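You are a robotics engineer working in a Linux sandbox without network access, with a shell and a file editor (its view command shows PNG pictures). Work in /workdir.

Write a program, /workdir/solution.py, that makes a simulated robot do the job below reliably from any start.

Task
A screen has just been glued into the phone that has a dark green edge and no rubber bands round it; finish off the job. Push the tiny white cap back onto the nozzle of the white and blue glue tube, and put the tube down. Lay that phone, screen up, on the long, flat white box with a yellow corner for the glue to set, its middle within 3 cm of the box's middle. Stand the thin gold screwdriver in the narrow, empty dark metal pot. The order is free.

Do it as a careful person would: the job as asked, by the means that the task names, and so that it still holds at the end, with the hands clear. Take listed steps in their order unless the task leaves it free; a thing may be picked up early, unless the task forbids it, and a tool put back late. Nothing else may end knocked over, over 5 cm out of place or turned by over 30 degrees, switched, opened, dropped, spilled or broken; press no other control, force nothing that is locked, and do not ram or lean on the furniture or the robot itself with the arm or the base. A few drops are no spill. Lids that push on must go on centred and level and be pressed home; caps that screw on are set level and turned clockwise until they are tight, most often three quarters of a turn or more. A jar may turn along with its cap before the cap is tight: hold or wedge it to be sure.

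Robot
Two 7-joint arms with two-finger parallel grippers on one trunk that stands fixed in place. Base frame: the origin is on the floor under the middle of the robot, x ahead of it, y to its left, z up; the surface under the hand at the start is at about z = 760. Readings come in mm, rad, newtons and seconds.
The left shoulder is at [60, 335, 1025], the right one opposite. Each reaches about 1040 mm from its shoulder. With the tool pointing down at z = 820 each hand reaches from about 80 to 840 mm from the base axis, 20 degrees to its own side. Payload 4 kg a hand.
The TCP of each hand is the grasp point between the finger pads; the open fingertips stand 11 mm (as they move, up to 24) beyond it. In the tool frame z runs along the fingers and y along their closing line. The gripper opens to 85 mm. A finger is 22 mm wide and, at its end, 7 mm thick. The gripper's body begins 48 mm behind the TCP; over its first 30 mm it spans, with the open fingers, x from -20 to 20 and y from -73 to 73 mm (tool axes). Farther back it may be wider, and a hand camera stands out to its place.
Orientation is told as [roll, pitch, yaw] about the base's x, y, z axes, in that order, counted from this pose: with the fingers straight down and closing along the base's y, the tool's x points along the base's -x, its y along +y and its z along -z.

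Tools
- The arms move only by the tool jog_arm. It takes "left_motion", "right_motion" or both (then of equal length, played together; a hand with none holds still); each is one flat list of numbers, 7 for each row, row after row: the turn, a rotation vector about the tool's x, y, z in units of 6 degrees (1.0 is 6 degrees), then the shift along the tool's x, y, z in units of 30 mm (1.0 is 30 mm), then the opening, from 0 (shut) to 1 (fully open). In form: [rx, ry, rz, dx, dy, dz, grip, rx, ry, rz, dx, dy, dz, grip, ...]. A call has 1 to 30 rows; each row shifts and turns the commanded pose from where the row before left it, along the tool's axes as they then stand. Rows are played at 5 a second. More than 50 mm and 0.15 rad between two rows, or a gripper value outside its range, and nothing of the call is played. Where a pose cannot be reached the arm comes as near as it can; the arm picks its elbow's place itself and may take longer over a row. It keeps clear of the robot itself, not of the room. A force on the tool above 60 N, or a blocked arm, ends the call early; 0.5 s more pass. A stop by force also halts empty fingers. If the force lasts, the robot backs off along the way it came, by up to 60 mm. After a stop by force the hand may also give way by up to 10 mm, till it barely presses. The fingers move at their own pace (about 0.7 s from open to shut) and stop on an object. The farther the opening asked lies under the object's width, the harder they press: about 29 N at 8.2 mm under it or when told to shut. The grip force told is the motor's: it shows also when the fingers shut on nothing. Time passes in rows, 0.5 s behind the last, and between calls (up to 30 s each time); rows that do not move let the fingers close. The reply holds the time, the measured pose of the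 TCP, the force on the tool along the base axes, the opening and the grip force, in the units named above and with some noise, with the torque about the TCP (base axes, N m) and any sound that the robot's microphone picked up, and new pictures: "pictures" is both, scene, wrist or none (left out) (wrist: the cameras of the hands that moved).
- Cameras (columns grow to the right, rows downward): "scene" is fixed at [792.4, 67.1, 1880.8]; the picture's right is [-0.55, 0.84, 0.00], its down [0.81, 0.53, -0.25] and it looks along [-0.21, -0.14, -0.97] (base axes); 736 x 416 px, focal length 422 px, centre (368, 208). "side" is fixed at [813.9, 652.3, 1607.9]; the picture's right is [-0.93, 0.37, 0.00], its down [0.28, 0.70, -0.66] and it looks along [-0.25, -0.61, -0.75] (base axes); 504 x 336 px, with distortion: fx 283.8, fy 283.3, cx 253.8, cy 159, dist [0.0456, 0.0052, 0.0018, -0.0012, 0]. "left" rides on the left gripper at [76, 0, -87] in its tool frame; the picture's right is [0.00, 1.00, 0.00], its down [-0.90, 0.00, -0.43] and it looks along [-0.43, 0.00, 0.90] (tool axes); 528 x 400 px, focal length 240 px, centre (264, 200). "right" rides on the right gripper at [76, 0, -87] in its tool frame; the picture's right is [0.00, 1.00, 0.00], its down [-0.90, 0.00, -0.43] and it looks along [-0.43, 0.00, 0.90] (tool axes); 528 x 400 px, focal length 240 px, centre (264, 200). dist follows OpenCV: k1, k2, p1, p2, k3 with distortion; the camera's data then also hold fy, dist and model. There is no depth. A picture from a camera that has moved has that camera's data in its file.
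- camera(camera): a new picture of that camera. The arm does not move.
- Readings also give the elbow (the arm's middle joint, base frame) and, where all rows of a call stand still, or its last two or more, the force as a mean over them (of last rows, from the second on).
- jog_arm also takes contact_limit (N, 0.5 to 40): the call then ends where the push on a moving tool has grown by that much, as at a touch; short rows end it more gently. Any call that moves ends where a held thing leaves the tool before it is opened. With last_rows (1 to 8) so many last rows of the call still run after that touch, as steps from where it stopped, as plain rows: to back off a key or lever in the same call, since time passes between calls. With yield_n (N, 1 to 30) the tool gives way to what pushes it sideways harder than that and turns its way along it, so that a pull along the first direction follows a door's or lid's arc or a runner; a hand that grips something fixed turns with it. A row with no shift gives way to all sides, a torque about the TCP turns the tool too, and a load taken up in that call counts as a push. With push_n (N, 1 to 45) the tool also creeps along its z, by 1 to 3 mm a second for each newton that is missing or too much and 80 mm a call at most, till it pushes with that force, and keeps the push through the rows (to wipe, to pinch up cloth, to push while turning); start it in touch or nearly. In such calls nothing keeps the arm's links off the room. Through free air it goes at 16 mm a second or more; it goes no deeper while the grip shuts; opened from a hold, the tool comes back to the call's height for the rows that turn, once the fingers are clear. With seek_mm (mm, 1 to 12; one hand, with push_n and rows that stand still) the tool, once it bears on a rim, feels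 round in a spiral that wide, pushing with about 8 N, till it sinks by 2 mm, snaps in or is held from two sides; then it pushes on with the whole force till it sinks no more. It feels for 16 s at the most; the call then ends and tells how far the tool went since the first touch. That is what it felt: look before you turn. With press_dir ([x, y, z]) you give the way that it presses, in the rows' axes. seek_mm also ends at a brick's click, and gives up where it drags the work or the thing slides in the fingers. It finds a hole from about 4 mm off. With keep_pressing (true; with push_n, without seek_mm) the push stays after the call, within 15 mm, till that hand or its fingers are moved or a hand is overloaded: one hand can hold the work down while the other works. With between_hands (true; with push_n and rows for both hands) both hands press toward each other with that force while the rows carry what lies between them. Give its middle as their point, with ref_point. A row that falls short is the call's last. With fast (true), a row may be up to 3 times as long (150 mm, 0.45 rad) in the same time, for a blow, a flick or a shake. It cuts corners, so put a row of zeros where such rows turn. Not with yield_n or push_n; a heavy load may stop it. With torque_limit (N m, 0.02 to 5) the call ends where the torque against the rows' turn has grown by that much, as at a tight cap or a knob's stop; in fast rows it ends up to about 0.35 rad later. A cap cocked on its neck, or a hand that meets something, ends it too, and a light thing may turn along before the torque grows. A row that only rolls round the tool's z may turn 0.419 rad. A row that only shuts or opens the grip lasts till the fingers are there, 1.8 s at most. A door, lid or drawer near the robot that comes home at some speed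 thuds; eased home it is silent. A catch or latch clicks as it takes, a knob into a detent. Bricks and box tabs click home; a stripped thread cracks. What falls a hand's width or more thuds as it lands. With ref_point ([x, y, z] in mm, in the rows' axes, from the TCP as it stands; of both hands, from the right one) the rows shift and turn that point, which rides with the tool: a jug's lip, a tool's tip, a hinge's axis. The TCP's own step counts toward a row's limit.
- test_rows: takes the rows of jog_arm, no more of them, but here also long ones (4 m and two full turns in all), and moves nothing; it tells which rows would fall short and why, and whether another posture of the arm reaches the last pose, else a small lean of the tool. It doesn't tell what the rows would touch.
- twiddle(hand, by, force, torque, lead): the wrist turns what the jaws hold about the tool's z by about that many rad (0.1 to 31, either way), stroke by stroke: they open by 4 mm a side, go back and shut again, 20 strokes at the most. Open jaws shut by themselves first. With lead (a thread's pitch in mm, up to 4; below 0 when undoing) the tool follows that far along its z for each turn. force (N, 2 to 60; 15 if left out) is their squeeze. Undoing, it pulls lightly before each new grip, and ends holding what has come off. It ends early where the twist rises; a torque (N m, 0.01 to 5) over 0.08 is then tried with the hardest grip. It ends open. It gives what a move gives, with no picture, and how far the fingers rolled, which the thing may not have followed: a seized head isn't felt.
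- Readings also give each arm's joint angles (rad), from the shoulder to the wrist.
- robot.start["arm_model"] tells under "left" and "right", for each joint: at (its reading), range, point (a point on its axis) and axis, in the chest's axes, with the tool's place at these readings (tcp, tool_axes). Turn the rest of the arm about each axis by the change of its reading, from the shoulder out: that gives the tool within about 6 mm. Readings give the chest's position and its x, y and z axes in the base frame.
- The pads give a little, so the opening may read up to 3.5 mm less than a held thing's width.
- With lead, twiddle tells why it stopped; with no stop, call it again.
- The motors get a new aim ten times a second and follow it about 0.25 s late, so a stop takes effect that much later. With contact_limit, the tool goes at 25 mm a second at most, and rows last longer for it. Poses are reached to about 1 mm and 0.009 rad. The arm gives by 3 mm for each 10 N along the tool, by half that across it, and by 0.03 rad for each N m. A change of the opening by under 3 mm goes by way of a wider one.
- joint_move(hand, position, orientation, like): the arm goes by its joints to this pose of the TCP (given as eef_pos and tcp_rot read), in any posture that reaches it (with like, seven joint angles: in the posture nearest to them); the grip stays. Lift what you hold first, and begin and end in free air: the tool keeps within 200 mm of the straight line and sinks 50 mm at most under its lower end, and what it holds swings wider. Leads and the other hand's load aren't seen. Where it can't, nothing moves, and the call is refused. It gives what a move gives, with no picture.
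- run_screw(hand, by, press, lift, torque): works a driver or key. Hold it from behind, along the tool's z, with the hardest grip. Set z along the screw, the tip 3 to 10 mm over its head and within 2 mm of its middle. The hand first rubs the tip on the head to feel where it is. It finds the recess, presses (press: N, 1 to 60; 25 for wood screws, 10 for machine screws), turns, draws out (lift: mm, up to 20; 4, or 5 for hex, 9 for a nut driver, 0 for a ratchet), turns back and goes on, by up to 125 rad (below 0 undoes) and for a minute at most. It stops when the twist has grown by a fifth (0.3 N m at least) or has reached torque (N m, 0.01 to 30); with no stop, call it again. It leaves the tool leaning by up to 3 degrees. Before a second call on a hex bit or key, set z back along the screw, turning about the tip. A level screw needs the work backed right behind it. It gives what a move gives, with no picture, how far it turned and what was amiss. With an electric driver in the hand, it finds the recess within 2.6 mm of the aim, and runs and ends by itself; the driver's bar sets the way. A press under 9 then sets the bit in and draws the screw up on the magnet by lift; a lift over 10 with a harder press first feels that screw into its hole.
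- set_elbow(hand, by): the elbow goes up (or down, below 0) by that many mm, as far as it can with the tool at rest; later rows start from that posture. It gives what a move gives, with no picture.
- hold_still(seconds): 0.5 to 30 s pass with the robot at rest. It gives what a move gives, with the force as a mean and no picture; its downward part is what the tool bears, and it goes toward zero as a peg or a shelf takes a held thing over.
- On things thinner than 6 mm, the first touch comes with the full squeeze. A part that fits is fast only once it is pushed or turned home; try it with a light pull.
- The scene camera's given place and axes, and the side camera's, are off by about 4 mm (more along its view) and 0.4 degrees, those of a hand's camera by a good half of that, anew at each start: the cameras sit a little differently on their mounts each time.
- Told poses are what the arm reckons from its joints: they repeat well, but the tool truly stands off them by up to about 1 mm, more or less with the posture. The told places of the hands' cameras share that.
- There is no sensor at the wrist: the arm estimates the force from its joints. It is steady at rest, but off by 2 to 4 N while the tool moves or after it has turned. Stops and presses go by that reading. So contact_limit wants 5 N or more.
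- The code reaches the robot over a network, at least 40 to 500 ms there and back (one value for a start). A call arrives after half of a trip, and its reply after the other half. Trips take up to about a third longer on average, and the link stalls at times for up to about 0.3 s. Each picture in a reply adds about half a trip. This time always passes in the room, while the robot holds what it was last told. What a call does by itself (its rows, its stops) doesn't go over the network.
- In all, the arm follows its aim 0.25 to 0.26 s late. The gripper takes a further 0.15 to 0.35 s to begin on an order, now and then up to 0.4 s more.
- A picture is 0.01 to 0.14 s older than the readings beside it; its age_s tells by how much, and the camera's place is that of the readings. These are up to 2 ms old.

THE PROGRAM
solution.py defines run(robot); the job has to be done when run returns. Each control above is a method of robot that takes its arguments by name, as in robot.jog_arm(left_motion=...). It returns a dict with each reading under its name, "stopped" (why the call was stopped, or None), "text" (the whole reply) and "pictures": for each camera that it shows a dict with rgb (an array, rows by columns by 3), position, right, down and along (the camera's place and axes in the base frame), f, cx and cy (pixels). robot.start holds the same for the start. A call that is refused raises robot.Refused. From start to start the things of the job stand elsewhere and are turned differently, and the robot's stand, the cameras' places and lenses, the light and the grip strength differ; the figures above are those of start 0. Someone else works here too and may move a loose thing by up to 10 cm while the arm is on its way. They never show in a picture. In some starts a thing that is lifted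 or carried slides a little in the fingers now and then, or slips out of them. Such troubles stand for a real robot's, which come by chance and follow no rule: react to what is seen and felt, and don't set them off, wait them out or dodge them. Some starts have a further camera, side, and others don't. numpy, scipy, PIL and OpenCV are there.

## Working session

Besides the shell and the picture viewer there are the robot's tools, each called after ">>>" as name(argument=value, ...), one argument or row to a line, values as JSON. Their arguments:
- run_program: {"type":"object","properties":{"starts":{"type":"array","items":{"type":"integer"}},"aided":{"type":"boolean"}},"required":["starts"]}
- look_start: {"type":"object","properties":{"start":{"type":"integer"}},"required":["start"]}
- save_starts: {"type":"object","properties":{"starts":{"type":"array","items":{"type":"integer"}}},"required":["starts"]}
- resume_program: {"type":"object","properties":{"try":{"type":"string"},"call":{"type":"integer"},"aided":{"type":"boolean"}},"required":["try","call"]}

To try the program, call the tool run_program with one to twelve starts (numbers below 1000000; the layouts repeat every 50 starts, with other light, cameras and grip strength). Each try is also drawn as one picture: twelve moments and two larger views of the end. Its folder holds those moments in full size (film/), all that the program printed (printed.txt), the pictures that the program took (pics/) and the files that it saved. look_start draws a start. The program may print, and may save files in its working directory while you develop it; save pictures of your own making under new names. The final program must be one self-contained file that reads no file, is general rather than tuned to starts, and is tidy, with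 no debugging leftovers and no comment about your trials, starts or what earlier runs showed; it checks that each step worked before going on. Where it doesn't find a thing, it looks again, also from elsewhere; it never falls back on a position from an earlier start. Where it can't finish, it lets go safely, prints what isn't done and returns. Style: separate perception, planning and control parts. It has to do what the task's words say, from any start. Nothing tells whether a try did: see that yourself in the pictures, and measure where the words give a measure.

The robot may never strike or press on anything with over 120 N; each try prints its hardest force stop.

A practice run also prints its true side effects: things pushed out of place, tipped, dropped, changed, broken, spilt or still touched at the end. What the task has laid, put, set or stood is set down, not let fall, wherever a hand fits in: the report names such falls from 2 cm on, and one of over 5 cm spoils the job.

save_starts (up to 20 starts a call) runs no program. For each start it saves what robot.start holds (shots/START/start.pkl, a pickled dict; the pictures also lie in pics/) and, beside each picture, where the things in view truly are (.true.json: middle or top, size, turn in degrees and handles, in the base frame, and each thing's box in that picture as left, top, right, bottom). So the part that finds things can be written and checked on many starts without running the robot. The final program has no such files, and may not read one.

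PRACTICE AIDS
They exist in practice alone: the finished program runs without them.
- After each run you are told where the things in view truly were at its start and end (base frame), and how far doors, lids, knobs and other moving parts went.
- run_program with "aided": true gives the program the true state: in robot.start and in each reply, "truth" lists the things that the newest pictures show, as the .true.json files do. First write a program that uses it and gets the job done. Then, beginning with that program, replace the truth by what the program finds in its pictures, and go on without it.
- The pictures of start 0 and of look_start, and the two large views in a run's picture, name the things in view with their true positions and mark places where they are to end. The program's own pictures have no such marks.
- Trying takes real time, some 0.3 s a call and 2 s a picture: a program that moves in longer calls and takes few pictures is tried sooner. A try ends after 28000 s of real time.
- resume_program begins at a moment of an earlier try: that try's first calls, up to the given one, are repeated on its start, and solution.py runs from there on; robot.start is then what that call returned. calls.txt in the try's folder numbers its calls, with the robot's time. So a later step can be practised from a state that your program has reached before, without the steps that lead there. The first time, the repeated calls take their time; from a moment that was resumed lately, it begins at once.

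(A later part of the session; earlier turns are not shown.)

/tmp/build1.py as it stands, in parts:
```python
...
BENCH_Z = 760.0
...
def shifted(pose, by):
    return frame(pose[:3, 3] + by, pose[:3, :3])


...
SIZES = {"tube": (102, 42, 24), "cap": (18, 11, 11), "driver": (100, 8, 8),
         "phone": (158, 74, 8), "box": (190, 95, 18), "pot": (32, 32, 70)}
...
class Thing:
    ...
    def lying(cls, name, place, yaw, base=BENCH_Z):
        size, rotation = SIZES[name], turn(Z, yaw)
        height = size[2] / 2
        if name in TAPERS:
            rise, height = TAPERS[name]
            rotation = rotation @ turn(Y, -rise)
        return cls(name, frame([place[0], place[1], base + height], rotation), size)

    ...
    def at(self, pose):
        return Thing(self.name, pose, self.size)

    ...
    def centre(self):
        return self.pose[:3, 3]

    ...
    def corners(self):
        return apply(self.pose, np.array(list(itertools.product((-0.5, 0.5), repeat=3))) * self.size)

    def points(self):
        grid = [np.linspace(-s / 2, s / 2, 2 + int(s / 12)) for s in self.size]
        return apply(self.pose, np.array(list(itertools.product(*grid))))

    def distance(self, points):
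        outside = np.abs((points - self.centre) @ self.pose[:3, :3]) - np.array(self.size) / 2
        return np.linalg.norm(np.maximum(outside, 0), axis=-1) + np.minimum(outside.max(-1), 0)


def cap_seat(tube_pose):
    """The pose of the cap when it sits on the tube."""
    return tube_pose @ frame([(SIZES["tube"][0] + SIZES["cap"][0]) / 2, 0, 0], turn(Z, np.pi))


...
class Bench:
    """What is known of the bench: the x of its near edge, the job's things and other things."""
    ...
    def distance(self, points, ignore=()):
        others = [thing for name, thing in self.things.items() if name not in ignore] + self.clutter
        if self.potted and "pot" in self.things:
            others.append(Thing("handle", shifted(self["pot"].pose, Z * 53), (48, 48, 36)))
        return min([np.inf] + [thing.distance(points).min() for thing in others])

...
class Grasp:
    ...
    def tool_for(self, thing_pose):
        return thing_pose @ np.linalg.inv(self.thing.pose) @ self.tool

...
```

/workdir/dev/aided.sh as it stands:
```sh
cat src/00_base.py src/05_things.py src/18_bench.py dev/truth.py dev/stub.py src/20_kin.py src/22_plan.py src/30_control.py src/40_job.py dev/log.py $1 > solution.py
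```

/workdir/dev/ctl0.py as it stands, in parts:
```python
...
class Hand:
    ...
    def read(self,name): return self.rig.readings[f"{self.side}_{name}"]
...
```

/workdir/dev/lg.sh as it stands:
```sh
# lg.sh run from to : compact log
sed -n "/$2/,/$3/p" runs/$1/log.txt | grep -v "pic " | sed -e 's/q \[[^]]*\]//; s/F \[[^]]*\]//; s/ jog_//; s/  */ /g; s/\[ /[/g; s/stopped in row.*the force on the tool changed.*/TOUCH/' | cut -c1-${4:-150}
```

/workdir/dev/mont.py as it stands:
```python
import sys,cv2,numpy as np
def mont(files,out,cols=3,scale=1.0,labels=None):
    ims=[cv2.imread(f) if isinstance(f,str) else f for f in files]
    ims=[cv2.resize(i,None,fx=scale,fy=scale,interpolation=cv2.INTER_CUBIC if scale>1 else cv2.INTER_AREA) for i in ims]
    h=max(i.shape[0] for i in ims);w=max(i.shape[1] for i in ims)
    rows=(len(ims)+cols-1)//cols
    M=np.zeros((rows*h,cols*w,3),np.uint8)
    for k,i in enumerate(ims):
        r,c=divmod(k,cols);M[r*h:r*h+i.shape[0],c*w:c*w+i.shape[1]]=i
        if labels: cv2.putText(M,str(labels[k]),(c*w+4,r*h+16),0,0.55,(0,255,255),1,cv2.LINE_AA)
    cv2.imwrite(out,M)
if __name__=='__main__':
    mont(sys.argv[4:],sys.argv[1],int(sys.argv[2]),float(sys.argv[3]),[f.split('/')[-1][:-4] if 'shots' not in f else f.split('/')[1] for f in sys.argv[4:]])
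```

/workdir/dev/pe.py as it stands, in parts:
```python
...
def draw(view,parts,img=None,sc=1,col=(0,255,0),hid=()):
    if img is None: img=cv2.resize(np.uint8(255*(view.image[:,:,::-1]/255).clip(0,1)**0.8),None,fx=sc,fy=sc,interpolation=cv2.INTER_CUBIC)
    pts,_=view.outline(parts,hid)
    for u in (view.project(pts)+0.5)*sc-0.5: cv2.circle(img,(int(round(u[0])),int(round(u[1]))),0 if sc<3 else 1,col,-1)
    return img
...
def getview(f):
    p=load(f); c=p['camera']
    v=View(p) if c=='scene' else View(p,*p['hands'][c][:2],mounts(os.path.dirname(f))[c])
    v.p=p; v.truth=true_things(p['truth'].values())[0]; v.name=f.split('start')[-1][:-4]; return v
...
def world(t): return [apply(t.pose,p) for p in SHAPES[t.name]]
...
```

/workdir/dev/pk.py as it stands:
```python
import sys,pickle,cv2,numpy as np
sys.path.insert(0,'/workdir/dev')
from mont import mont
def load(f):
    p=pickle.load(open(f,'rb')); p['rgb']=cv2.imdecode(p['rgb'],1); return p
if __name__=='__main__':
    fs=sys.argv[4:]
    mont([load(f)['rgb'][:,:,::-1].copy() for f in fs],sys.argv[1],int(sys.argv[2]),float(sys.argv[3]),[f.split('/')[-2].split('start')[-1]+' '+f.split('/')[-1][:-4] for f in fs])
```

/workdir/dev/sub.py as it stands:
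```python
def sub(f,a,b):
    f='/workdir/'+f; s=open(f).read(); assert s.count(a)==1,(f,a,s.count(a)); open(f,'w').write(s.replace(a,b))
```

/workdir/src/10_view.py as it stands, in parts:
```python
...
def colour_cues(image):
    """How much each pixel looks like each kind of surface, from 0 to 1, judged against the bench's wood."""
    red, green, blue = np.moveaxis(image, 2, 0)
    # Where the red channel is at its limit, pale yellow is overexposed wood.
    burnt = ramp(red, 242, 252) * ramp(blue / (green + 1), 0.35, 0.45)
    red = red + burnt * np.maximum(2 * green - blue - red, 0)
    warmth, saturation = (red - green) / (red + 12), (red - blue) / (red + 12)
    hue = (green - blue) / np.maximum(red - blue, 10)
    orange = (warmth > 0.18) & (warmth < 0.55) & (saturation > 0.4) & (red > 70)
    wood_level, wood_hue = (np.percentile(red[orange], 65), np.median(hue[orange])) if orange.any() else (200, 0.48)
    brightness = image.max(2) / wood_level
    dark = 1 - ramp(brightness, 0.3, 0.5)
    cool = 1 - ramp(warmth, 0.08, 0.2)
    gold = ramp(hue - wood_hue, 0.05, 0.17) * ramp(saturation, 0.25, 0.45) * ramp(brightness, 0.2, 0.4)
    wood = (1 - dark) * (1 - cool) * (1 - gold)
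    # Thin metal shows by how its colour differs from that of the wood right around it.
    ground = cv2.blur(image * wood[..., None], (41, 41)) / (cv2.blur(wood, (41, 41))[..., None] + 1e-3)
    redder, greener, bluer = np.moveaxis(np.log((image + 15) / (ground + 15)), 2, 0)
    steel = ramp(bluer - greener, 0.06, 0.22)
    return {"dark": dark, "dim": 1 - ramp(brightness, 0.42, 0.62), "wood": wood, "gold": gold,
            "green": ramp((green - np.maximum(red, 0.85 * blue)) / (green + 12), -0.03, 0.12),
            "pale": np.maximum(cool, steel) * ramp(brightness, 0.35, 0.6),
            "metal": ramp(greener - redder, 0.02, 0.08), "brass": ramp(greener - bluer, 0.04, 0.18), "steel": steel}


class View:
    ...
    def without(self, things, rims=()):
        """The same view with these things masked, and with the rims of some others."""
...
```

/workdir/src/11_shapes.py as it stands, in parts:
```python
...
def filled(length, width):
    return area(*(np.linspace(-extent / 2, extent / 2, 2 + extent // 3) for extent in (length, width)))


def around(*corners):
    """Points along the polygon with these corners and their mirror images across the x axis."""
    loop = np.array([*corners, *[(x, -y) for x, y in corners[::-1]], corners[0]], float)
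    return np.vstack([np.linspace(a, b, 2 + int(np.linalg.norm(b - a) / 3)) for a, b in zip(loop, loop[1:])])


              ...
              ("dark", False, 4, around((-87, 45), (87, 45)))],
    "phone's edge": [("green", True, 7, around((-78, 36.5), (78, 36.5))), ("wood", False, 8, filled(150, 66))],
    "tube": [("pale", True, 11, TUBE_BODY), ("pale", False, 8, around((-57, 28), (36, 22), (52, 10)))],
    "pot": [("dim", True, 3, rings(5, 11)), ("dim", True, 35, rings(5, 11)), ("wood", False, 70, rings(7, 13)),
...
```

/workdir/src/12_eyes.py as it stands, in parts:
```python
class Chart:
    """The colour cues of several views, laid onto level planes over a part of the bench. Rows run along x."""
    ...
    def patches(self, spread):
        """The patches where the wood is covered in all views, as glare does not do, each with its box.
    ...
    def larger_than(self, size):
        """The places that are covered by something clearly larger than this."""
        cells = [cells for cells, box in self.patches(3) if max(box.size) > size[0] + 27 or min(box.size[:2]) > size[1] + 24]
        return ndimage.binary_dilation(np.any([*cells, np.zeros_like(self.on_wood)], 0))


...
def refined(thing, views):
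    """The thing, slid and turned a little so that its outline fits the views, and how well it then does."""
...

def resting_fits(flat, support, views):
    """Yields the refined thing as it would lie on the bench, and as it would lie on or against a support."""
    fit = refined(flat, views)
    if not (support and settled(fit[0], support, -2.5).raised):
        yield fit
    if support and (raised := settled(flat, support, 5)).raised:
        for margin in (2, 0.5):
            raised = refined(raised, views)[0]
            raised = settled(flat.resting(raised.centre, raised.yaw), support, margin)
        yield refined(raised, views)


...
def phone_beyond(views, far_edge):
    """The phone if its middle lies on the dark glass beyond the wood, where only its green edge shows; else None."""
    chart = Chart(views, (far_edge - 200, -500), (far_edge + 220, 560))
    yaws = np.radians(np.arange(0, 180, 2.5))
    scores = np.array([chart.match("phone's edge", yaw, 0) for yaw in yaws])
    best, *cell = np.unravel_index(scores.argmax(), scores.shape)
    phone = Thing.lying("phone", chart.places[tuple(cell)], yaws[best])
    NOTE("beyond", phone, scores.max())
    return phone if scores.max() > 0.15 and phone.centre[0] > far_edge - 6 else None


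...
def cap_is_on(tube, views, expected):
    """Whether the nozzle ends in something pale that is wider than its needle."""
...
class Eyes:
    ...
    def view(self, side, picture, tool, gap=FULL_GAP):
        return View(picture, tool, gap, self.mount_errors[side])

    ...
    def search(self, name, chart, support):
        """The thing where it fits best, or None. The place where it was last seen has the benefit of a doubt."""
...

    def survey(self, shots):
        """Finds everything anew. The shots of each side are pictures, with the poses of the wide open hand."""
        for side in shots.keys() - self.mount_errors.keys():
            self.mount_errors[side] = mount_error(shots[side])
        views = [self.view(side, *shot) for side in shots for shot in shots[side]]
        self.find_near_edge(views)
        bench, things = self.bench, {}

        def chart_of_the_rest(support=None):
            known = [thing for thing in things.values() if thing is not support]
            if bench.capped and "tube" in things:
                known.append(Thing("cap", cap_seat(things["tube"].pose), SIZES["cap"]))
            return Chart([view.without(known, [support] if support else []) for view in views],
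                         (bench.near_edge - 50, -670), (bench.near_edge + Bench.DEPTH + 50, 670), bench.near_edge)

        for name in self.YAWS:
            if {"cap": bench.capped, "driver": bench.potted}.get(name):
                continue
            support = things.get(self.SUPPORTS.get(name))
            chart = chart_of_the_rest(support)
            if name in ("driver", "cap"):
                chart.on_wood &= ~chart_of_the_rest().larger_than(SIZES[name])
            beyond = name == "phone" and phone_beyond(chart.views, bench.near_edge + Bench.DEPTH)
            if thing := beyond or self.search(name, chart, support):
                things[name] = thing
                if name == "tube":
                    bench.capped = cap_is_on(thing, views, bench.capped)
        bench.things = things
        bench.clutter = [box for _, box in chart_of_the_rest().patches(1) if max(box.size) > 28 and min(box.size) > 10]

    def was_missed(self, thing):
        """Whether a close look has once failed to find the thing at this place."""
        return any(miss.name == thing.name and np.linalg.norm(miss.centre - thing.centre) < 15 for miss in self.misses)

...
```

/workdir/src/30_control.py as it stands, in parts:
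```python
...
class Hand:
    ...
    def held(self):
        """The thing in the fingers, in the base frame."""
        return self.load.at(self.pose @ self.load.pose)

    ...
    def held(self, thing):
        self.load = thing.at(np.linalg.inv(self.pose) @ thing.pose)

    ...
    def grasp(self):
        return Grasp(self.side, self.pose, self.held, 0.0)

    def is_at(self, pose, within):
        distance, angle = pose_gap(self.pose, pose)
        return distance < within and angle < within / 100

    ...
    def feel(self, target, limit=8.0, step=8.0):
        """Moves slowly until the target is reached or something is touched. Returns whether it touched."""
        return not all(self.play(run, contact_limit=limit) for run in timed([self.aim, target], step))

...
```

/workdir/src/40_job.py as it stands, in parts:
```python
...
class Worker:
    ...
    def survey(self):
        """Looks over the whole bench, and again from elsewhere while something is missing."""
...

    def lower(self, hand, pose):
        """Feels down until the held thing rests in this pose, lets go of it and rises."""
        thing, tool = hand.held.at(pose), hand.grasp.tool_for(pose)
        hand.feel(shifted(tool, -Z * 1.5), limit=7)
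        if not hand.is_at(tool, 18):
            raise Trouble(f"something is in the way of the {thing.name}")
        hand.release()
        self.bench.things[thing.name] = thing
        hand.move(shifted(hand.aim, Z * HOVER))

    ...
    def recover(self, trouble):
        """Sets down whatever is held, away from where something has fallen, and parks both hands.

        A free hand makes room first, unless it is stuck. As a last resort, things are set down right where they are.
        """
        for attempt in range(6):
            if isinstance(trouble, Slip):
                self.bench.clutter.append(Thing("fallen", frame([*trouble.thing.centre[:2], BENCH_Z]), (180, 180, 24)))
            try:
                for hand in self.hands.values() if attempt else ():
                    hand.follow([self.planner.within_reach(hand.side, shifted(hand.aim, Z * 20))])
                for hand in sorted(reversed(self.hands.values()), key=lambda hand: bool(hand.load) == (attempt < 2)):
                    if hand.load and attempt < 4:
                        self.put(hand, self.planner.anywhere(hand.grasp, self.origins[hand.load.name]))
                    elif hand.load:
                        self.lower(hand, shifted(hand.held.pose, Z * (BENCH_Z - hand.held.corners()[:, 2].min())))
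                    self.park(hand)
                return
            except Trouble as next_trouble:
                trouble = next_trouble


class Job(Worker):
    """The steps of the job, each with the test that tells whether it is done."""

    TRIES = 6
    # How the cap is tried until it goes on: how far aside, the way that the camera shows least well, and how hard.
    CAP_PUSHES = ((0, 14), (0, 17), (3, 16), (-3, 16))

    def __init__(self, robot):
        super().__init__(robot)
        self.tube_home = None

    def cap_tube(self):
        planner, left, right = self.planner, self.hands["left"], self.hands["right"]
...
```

```bash
cd /workdir; for r in runs/026*; do echo -n "${r#runs/026_} "; sed -n '/^JOIN/,/^PUT/p' $r/log.txt | grep -E "nozzle|snap|pop" | sed -e 's/.*nozzle.* tilt [^ ]* /N /; s/.*heard: \([a-z]*\).*/\1/' | tr '\n' ';'; grep -c " set_" $r/log.txt; done; sh dev/lg.sh 026_start53 ^LAY_PHONE '^NOPE' 140 | grep -E "^[A-Z]|\. (find_again|is_still|find_held)|= (phone|box)|phone \[|stopped|TOUCH" | head -70
```

```text
start2 N 0.33 0.4 0.2;snap;0
start21 N 0.27 -0.3 0.35;snap;1
start29 N 0.31 -1.9 1.3;snap;1
start30 N 0.3 -0.25 0.7;snap;2
start31 N 0.3 1.6 -0.4;snap;0
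start50 N 0.26 0.5 1.35;snap;1
start51 N 0.31 0.25 1.1;snap;2
start53 N 0.33 -2.15 1.6;snap;0
start54 N 0.31 1.0 -0.4;snap;1
start55 N 0.32 -0.15 2.1;snap;0
start57 N 0.31 0.3 -0.05;snap;3
start58 N 0.29 -0.0 1.35;snap;3
LAY_PHONE 
PICK phone left lean 50
 . find_again phone [983. 532. 764.] err [357. 344. 0.] yaw 42/-90 tilt 0/0 -0.0 0.0 231.49
RECOVER the phone is not where it was
SURVEY 
 = box [811. 255. 769.] err [1.9 0.6 0. ] yaw 31/30 tilt 0/0
 = phone [977. 544. 764.] err [351. 356. 0.] yaw 35/-90 tilt 0/0
LAY_PHONE 
PICK phone left lean 50
 . find_again phone [977. 544. 764.] err [351. 356. 0.] yaw 35/-90 tilt 0/0 -0.0 0.0 227.7
RECOVER the phone is not where it was
SURVEY 
 = box [811. 255. 769.] err [1.8 1.3 0. ] yaw 31/30 tilt 0/0
 = phone [627. 189. 764.] err [0.6 0.6 0. ] yaw 90/-90 tilt 0/0
LAY_PHONE 
PICK phone left lean 15
 . find_again phone [624. 188. 764.] err [-2.3 -0.2 0. ] yaw 90/-90 tilt 0/0 0.95 0.66 2.0
 . find_again phone [623. 188. 764.] err [-2.5 -0.4 0. ] yaw 90/-90 tilt 0/0 0.95 0.63 2.0
 284 l [624.4 188.7 812.9] gap 74.0 [phone [-0. 1. -1.] y-90.0 t0]
 288 l [684.6 228.2 818.6] gap 74.0 [phone [2. -0. 4.] y151.0 t1]
 292 l [748.8 241.8 821.4] gap 0.0 [phone [20. 53. 25.] y117.0 t21] stopped in row 12 (left hand): the held thing left the tool; the command
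RECOVER the phone is not in the fingers
SURVEY 
 = box [831. 267. 769.] err [22.3 12.8 0. ] yaw 30/30 tilt 0/0
 = phone [955. 518. 764.] err [259. 286. -13.] yaw 35/117 tilt 0/21
LAY_PHONE 
PICK phone left lean 50
 . find_again phone [955. 518. 764.] err [259. 286. -13.] yaw 35/117 tilt 0/21 -0.0 0.0 214.67
RECOVER the phone is not where it was
SURVEY 
 = box [831. 267. 769.] err [22. 12.6 0. ] yaw 30/30 tilt 0/0
 = phone [698. 232. 773.] err [2.1 0.1 -4. ] yaw 117/117 tilt 14/21
LAY_PHONE 
PICK phone left lean 24
 . find_again phone [698. 230. 773.] err [1.7 -1.8 -4. ] yaw 117/117 tilt 14/21 0.86 0.62 2.0
 . find_again phone [698. 230. 773.] err [1.6 -2.1 -4. ] yaw 117/117 tilt 14/21 0.82 0.5 4.0
 395 l [694.9 228.7 821.4] gap 74.4 [phone [-2. -1. -6.] y117.0 t21]
 399 l [830.6 265.7 825.1] gap 74.4 [phone [-2. 0. -5.] y-150.0 t4]
 . find_held phone [827. 265. 814.] err [-1. 0.1 -0.3] yaw -150/-150 tilt 2/4 0.33
 . is_still_there box [831. 267. 769.] err [22. 12.6 0. ] yaw 30/30 tilt 0/0 0.14 0.02 0.0
RECOVER the box is not where it was
PUT 
 404 l [681.7 208.5 803.4] gap 74.4 [phone [-0. -0. 0.] y117.0 t4]
 406 l [681.9 209.1 795.7] gap 74.0 [phone [0. -0. 2.] y117.0 t2] TOUCH
 407 l [681.8 208.5 815.3] gap 74.0 [phone [-0. 0. 1.] y117.0 t2]
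 408 r [439.9 -429.7 1020.1] gap 84.8 [phone [-1. -0. 2.] y117.0 t2]
 410 r [440.1 -429.8 999.8] gap 84.8 [phone [-1. -0. 2.] y117.0 t2]
PUT 
 411 l [681.2 208.1 803. ] gap 74.0 [phone [-1. -1. 2.] y117.0 t2]
 413 l [681.8 207.9 795.4] gap 74.0 [phone [-0. 0. 1.] y117.0 t2] TOUCH
 414 l [681.3 208.2 815.2] gap 74.0 [phone [-0. -1. 1.] y117.0 t2]
 415 r [439.8 -429.4 1019.7] gap 84.8 [phone [-1. -1. 2.] y117.0 t2]
PUT 
 417 l [680.6 208.7 802.5] gap 74.0 [phone [-0. -0. 1.] y117.0 t2]
 418 l [681.3 208.7 795.4] gap 74.0 [phone [-0. -0. 1.] y117.0 t2] TOUCH
 420 l [681.4 208.8 815.5] gap 74.0 [phone [-0. -0. 1.] y117.0 t2]
 421 r [440. -429.1 1039.9] gap 84.8 [phone [-0. -0. 2.] y117.0 t2]
PUT 
 422 l [681.4 208.6 803. ] gap 74.0 [phone [-0. -0. 2.] y117.0 t1]
 424 l [681. 208.1 795.6] gap 74.0 [phone [-1. -1. 1.] y117.0 t2] TOUCH
 426 l [680.9 207.8 815. ] gap 74.0 [phone [-0. 0. 2.] y117.0 t2]
 427 r [440.2 -429.1 1059.6] gap 84.8 [phone [-0. 0. 1.] y117.0 t2]
 429 l [680.7 208.6 795.7] gap 74.0 [phone [-0. -0. 1.] y117.0 t2] TOUCH
 430 l [681.3 208.5 815.5] gap 74.0 [phone [-0. -1. 1.] y117.0 t1]
 432 r [440.3 -428.9 1079.5] gap 84.8 [phone [-1. -1. 2.] y117.0 t1]
 434 l [681.4 207.9 796.2] gap 74.0 [phone [-0. -0. 2.] y117.0 t1] TOUCH
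SURVEY 
RECOVER a hand is not free
 436 r [440.2 -430. 1000.5] gap 84.8 [phone [-0. -0. 2.] y117.0 t2]
PUT 
```

```bash
cd /workdir; sh dev/lg.sh 026_start29 ^LAY_PHONE '^NOPE' 140 | grep -E "^[A-Z]|\. (find_again|is_still|beyond|phone_beyond)|= (phone|box|edge)" | head -40; sh dev/lg.sh 026_start58 ^CAP_TUBE ^RECOVER 170 | tail -5
```

```text
LAY_PHONE 
PICK phone left lean 25
 . find_again phone [760. 133. 764.] err [1. 2.9 0. ] yaw 90/-90 tilt 0/0 0.87 0.48 2.0
 . find_again phone [760. 133. 764.] err [1.4 2.5 0. ] yaw 90/-90 tilt 0/0 0.94 0.45 0.0
 . is_still_there box [780. 382. 769.] err [1.1 0.4 0. ] yaw 158/-23 tilt 0/0 1.0 0.16 0.0
SURVEY 
 . phone_beyond beyond [793. 386. 764.] err [12. 5. -18.] yaw 158/-22 tilt 0/0 0.4
 = edge 519.0 capped True potted True missing [] clutter 3 mount {'right': [0.2, -0.4, 0.8], 'left': [3.0, 1.8, -7.1]}
 = box [781. 383. 769.] err [1.7 0.8 0. ] yaw 158/-23 tilt 0/0
 = phone [793. 386. 764.] err [12. 5. -18.] yaw 158/-22 tilt 0/0
LAY_PHONE 
RECOVER the phone is out of reach
SURVEY 
 . phone_beyond beyond [791. 390. 764.] err [10. 9. -18.] yaw 158/-22 tilt 0/0 0.44
 = edge 519.0 capped True potted True missing [] clutter 4 mount {'right': [0.2, -0.4, 0.8], 'left': [3.0, 1.8, -7.1]}
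 = box [777. 375. 769.] err [-2.3 -7.3 0. ] yaw 158/-23 tilt 0/0
 = phone [791. 390. 764.] err [10. 9. -18.] yaw 158/-22 tilt 0/0
LAY_PHONE 
RECOVER the phone is out of reach
SURVEY 
 . phone_beyond beyond [791. 388. 764.] err [10. 7. -18.] yaw 158/-22 tilt 0/0 0.43
 = edge 519.0 capped True potted True missing [] clutter 3 mount {'right': [0.2, -0.4, 0.8], 'left': [3.0, 1.8, -7.1]}
 = box [780. 382. 769.] err [0.9 -0.1 0. ] yaw 158/-23 tilt 0/0
 = phone [791. 388. 764.] err [10. 7. -18.] yaw 158/-22 tilt 0/0
LAY_PHONE 
RECOVER the phone is out of reach
SURVEY 
 . phone_beyond beyond [791. 388. 764.] err [10. 7. -18.] yaw 158/-22 tilt 0/0 0.39
 = edge 519.0 capped True potted True missing [] clutter 3 mount {'right': [0.2, -0.4, 0.8], 'left': [3.0, 1.8, -7.1]}
 = box [780. 383. 769.] err [0.9 0.5 0. ] yaw 158/-23 tilt 0/0
 = phone [791. 388. 764.] err [10. 7. -18.] yaw 158/-22 tilt 0/0
 121 r [438.9 -430.4 998.8] gap 85.2 [tube [1. -1. 1.] y-1.0 t78]
 124 r join [439.6 -430.3 1000. ] gap 85.2 [tube [1. -1. 1.] y-1.0 t78]
PUT 
 128 l [655.9 -37.9 821.4] gap 0.0 [tube [18. 20. 38.] y-56.0 t84] stopped in row 13 (left hand): the held thing left the tool; the commanded pose is now the measured one
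RECOVER the tube is not in the fingers
```

```bash
cd /workdir; sh dev/lg.sh 026_start53 "a hand is not free" '^NOPE' 140 | grep -E "^[A-Z]|\. (find_again|is_still|find_held)|= (phone|box)|stopped" | head -24; cat > /tmp/t7.py <<'E'
exec(open('dev/pe.py').read())
fs=[f for f in sorted(glob.glob('runs/026_start53/*survey_*.pkl')) if 'scene' not in f]; print(len(fs))
ims=[];N=[]
for f in (fs[1],fs[19],fs[20]):
    v=getview(f); ims.append(draw(v,world(Thing.lying('phone',(977,544),np.radians(35))))); N.append(v.name)
mont(ims,'/tmp/a.png',3,0.9,N)
E
python3 /tmp/t7.py
```

```text
RECOVER a hand is not free
PUT 
PUT 
SURVEY 
 = box [822. 258. 769.] err [1.3 0.8 0. ] yaw 29/29 tilt 0/0
 = phone [983. 528. 764.] err [302. 316. 0.] yaw 10/117 tilt 0/0
LAY_PHONE 
PICK phone left lean 45
 . find_again phone [983. 528. 764.] err [302. 316. 0.] yaw 10/117 tilt 0/0 -0.0 0.0 231.49
RECOVER the phone is not where it was
SURVEY 
 = box [823. 259. 769.] err [1.9 1.7 0. ] yaw 30/29 tilt 0/0
 = phone [987. 492. 764.] err [306. 280. 0.] yaw 55/117 tilt 0/0
42
```

View /tmp/a.png

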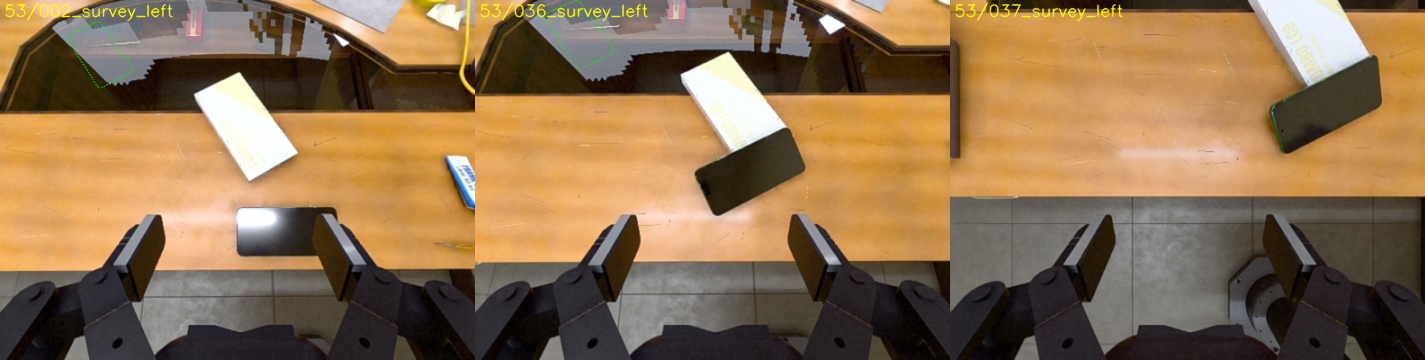

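```bash
cd /workdir; python3 - <<'E'
exec(open('dev/sub.py').read())
sub('src/10_view.py','(green + 12), -0.03, 0.12)','(green + 12), -0.01, 0.12)')
sub('src/11_shapes.py','''    "phone's edge": [("green", True, 7, around((-78, 36.5), (78, 36.5))), ("wood", False, 8, filled(150, 66))],
''','''    "phone's edge": [("green", True, 7, around((-78, 36.5), (78, 36.5))), ("dark", True, 8, filled(150, 66)),
                     ("green", False, 4, around((-89, 47), (89, 47)))],
''')
sub('src/12_eyes.py','scores.max() > 0.15 and','scores.max() > 0.25 and')
s=open('src/12_eyes.py').read()
a=s.index('        bench, things = self.bench, {}\n'); b=s.index('    def was_missed')
s=s[:a]+'''        bench, things = self.bench, {}
        for name in self.YAWS:
            if {"cap": bench.capped, "driver": bench.potted}.get(name) or not (thing := self.find(name, views, things)):
                continue
            if name == "phone" and "box" in things and things["box"].distance(thing.points()).min() < 15:
                things["box"] = partly_hidden(things["box"], [view.without([thing]) for view in views])
                thing = self.find(name, views, things) or thing
            if name == "tube":
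                bench.capped = cap_is_on(thing, views, bench.capped)
            things[name] = thing
        bench.things = things
        bench.clutter = [box for _, box in self.chart(views, things).patches(1) if max(box.size) > 28 and min(box.size) > 10]

'''+s[b:]
a=s.index('    def survey(self, shots)')
s=s[:a]+'''    def chart(self, views, things, support=None):
        """The chart of the bench with these things masked, and only the rim of the one that is a support."""
        known, edge = [thing for thing in things.values() if thing is not support], self.bench.near_edge
        if self.bench.capped and "tube" in things:
            known.append(Thing("cap", cap_seat(things["tube"].pose), SIZES["cap"]))
        return Chart([view.without(known, [support] if support else []) for view in views],
                     (edge - 50, -670), (edge + Bench.DEPTH + 50, 670), edge)

    def find(self, name, views, things):
        """A thing, beside or on those that have been found before it, or None."""
        support, far_edge = things.get(self.SUPPORTS.get(name)), self.bench.near_edge + Bench.DEPTH
        chart = self.chart(views, things, support)
        if name in ("driver", "cap"):
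            chart.on_wood &= ~self.chart(views, things).larger_than(SIZES[name])
        thing = self.search(name, chart, support)
        if name == "phone" and not (thing and (thing.raised or thing.centre[0] < far_edge - 15)):
            return phone_beyond(chart.views, far_edge) or thing
        return thing

'''+s[a:]
a=s.index('def resting_fits')
s=s[:a]+'''def partly_hidden(thing, views):
    """The refined thing, which may lie well off along its length since one of its ends was not seen."""
    fits = [refined(thing.at(shifted(thing.pose, thing.axis * by)), views) for by in (0, -20, 20)]
    return max(fits, key=lambda fit: fit[1])[0]


'''+s[a:]
open('src/12_eyes.py','w').write(s)

sub('src/40_job.py','''    def lower(self, hand, pose):
        """Feels down until the held thing rests in this pose, lets go of it and rises."""
        thing, tool = hand.held.at(pose), hand.grasp.tool_for(pose)
        hand.feel(shifted(tool, -Z * 1.5), limit=7)
        if not hand.is_at(tool, 18):
            raise Trouble''','''    def lower(self, hand, pose, within=18):
        """Feels down until the held thing rests in this pose, lets go of it and rises."""
        thing, tool = hand.held.at(pose), hand.grasp.tool_for(pose)
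        hand.feel(shifted(tool, -Z * 1.5), limit=7)
        if not hand.is_at(tool, within):
            self.bench.clutter.append(replace(thing, name="obstacle"))
            raise Trouble''')
sub('src/40_job.py','''                        self.lower(hand, shifted(hand.held.pose, Z * (BENCH_Z - hand.held.corners()[:, 2].min())))
''','''                        height = hand.held.corners()[:, 2].min() - BENCH_Z
                        self.lower(hand, shifted(hand.held.pose, -Z * height), within=np.inf)
''')
sub('src/40_job.py','    TRIES = 6\n','    TRIES = 8\n')
E
cat dev/ts.sh dev/tsr.py | head -60
```

```text
export OMP_NUM_THREADS=1 OPENBLAS_NUM_THREADS=1; rm -f /tmp/ts_$1_*; python3 dev/ts.py $1 0 2 $2 & python3 dev/ts.py $1 1 2 $2; wait; python3 dev/tsr.py $1
exec(open('/workdir/dev/pe.py').read())
R=[r for f in sorted(glob.glob(f'/tmp/ts_{sys.argv[1]}_*.pkl')) for r in pickle.load(open(f,'rb'))]
print(len(R),'surveys; time',np.mean([r['dt'] for r in R]).round(1),'edge',sorted(set(int(r['edge']) for r in R)))
for n in SIZES:
    E=[];G=[];F=[];bad=[]
    for r in R:
        if n not in r['truth']: continue
        t=Thing(n,r['truth'][n],SIZES[n]); f=r['things'].get(n); f=None if f is None else Thing(n,f,SIZES[n])
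        gone=(n=='cap' and (np.linalg.norm(t.centre-cap_seat(r['truth']['tube'])[:3,3])<8 or t.centre[2]>772 or t.centre[2]<700)) or (n=='driver' and t.centre[2]>800)
        near=[(g,q) for a,p,g,q in r['notes'] if a==n and np.linalg.norm(p[:3,3]-t.centre)<8 and not gone]
        far=[(g*g*q,round(float(g),2),round(float(q),2),r['name'][:6],p[:3,3].round().astype(int).tolist()) for a,p,g,q in r['notes'] if a==n and (gone or np.linalg.norm(p[:3,3]-t.centre)>40)]
        if near: G.append(max(near,key=lambda x:x[0]**2*x[1]))
        if far: F.append(max(far))
        if gone:
            if f is not None: bad.append(f"{r['name'][:6]} false {f.centre.round()}")
            if not r['capped' if n=='cap' else 'potted'] and t.centre[2]>700: bad.append(f"{r['name'][:6]} unstowed")
            continue
        if n in('cap','driver') and r['capped' if n=='cap' else 'potted']: bad.append(f"{r['name'][:6]} STOWED")
        if f is None: bad.append(f"{r['name'][:6]} missed {t.centre.round()}"); continue
        dy=0 if n in('pot','cap') else np.degrees(wrap(f.yaw-t.yaw,np.pi if n in('phone','box') else 2*np.pi)); d=f.centre-t.centre
        if np.linalg.norm(d)>5 or abs(dy)>4 or f.upright!=t.upright: bad.append(f"{r['name'][:6]} {d.round()} {dy:.0f} up{int(f.upright)}{int(t.upright)}")
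        else: E.append([*d,dy])
    if E: print(n,len(E),'err',np.mean(E,0).round(1),np.std(E,0).round(1),'true min/med',np.min(G,0).round(2),np.median(G,0).round(2),'false',[x[1:] for x in sorted(F)[-2:]])
    if bad: print('    BAD',len(bad),'; '.join(bad[:10]))

from collections import Counter
C=Counter()
for r in R:
    w=next((np.array(t['centre']) for t in r['raw'].values() if t['name']=='watch display'),None)
    for p,sz in r['clutter']:
        d=p[:3,3]-w; k='watch' if np.linalg.norm(d)<12 else 'brush' if np.linalg.norm(d[:2]-[32,-228])<25 else 'parts' if d[1]<-240 else None
        C[k]+=1
        if k is None: print(r['name'][:6],p[:2,3].round().astype(int),np.round(sz[:2]).astype(int),end='; ')
print(C)

for key,n in(('on','cap'),('in','driver')):
    A={True:[],False:[]}
    for r in R:
        t=r['truth'][n][:3,3]; gone=np.linalg.norm(t-cap_seat(r['truth']['tube'])[:3,3])<8 if n=='cap' else t[2]>800
        A[bool(gone)]+=[(round(float(g-q),2),r['name']) for a,p,g,q in r['notes'] if a==key]
    print(key,'yes',sorted(A[True])[:4],'no',sorted(A[False])[-4:])
```

```bash
cd /workdir; ls; wc -l src/*.py; ls dev
```

```text
dev
pics
runs
shots
solution.py
src
start0
   95 src/00_base.py
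   95 src/05_things.py
  165 src/10_view.py
   70 src/11_shapes.py
  317 src/12_eyes.py
   34 src/18_bench.py
   88 src/20_kin.py
  434 src/22_plan.py
  141 src/30_control.py
  318 src/40_job.py
 1757 total
aided.sh
build.sh
crop.py
ctl0.py
e1.py
e2.py
e3.py
e4.py
e5.py
e6.py
elb.py
exp.sh
h1.py
h2.py
h3.py
job0.py
lg.sh
lib0.py
log.py
m1.png
m2.png
mock.py
mont.py
pe.py
pk.py
stub.py
sub.py
summ.py
t1.py
t2.py
tc.py
td.py
tdr.py
th.py
tj.py
tk.py
tm.py
tri.py
truth.py
ts.py
ts.sh
tsr.py
zoom.py
```

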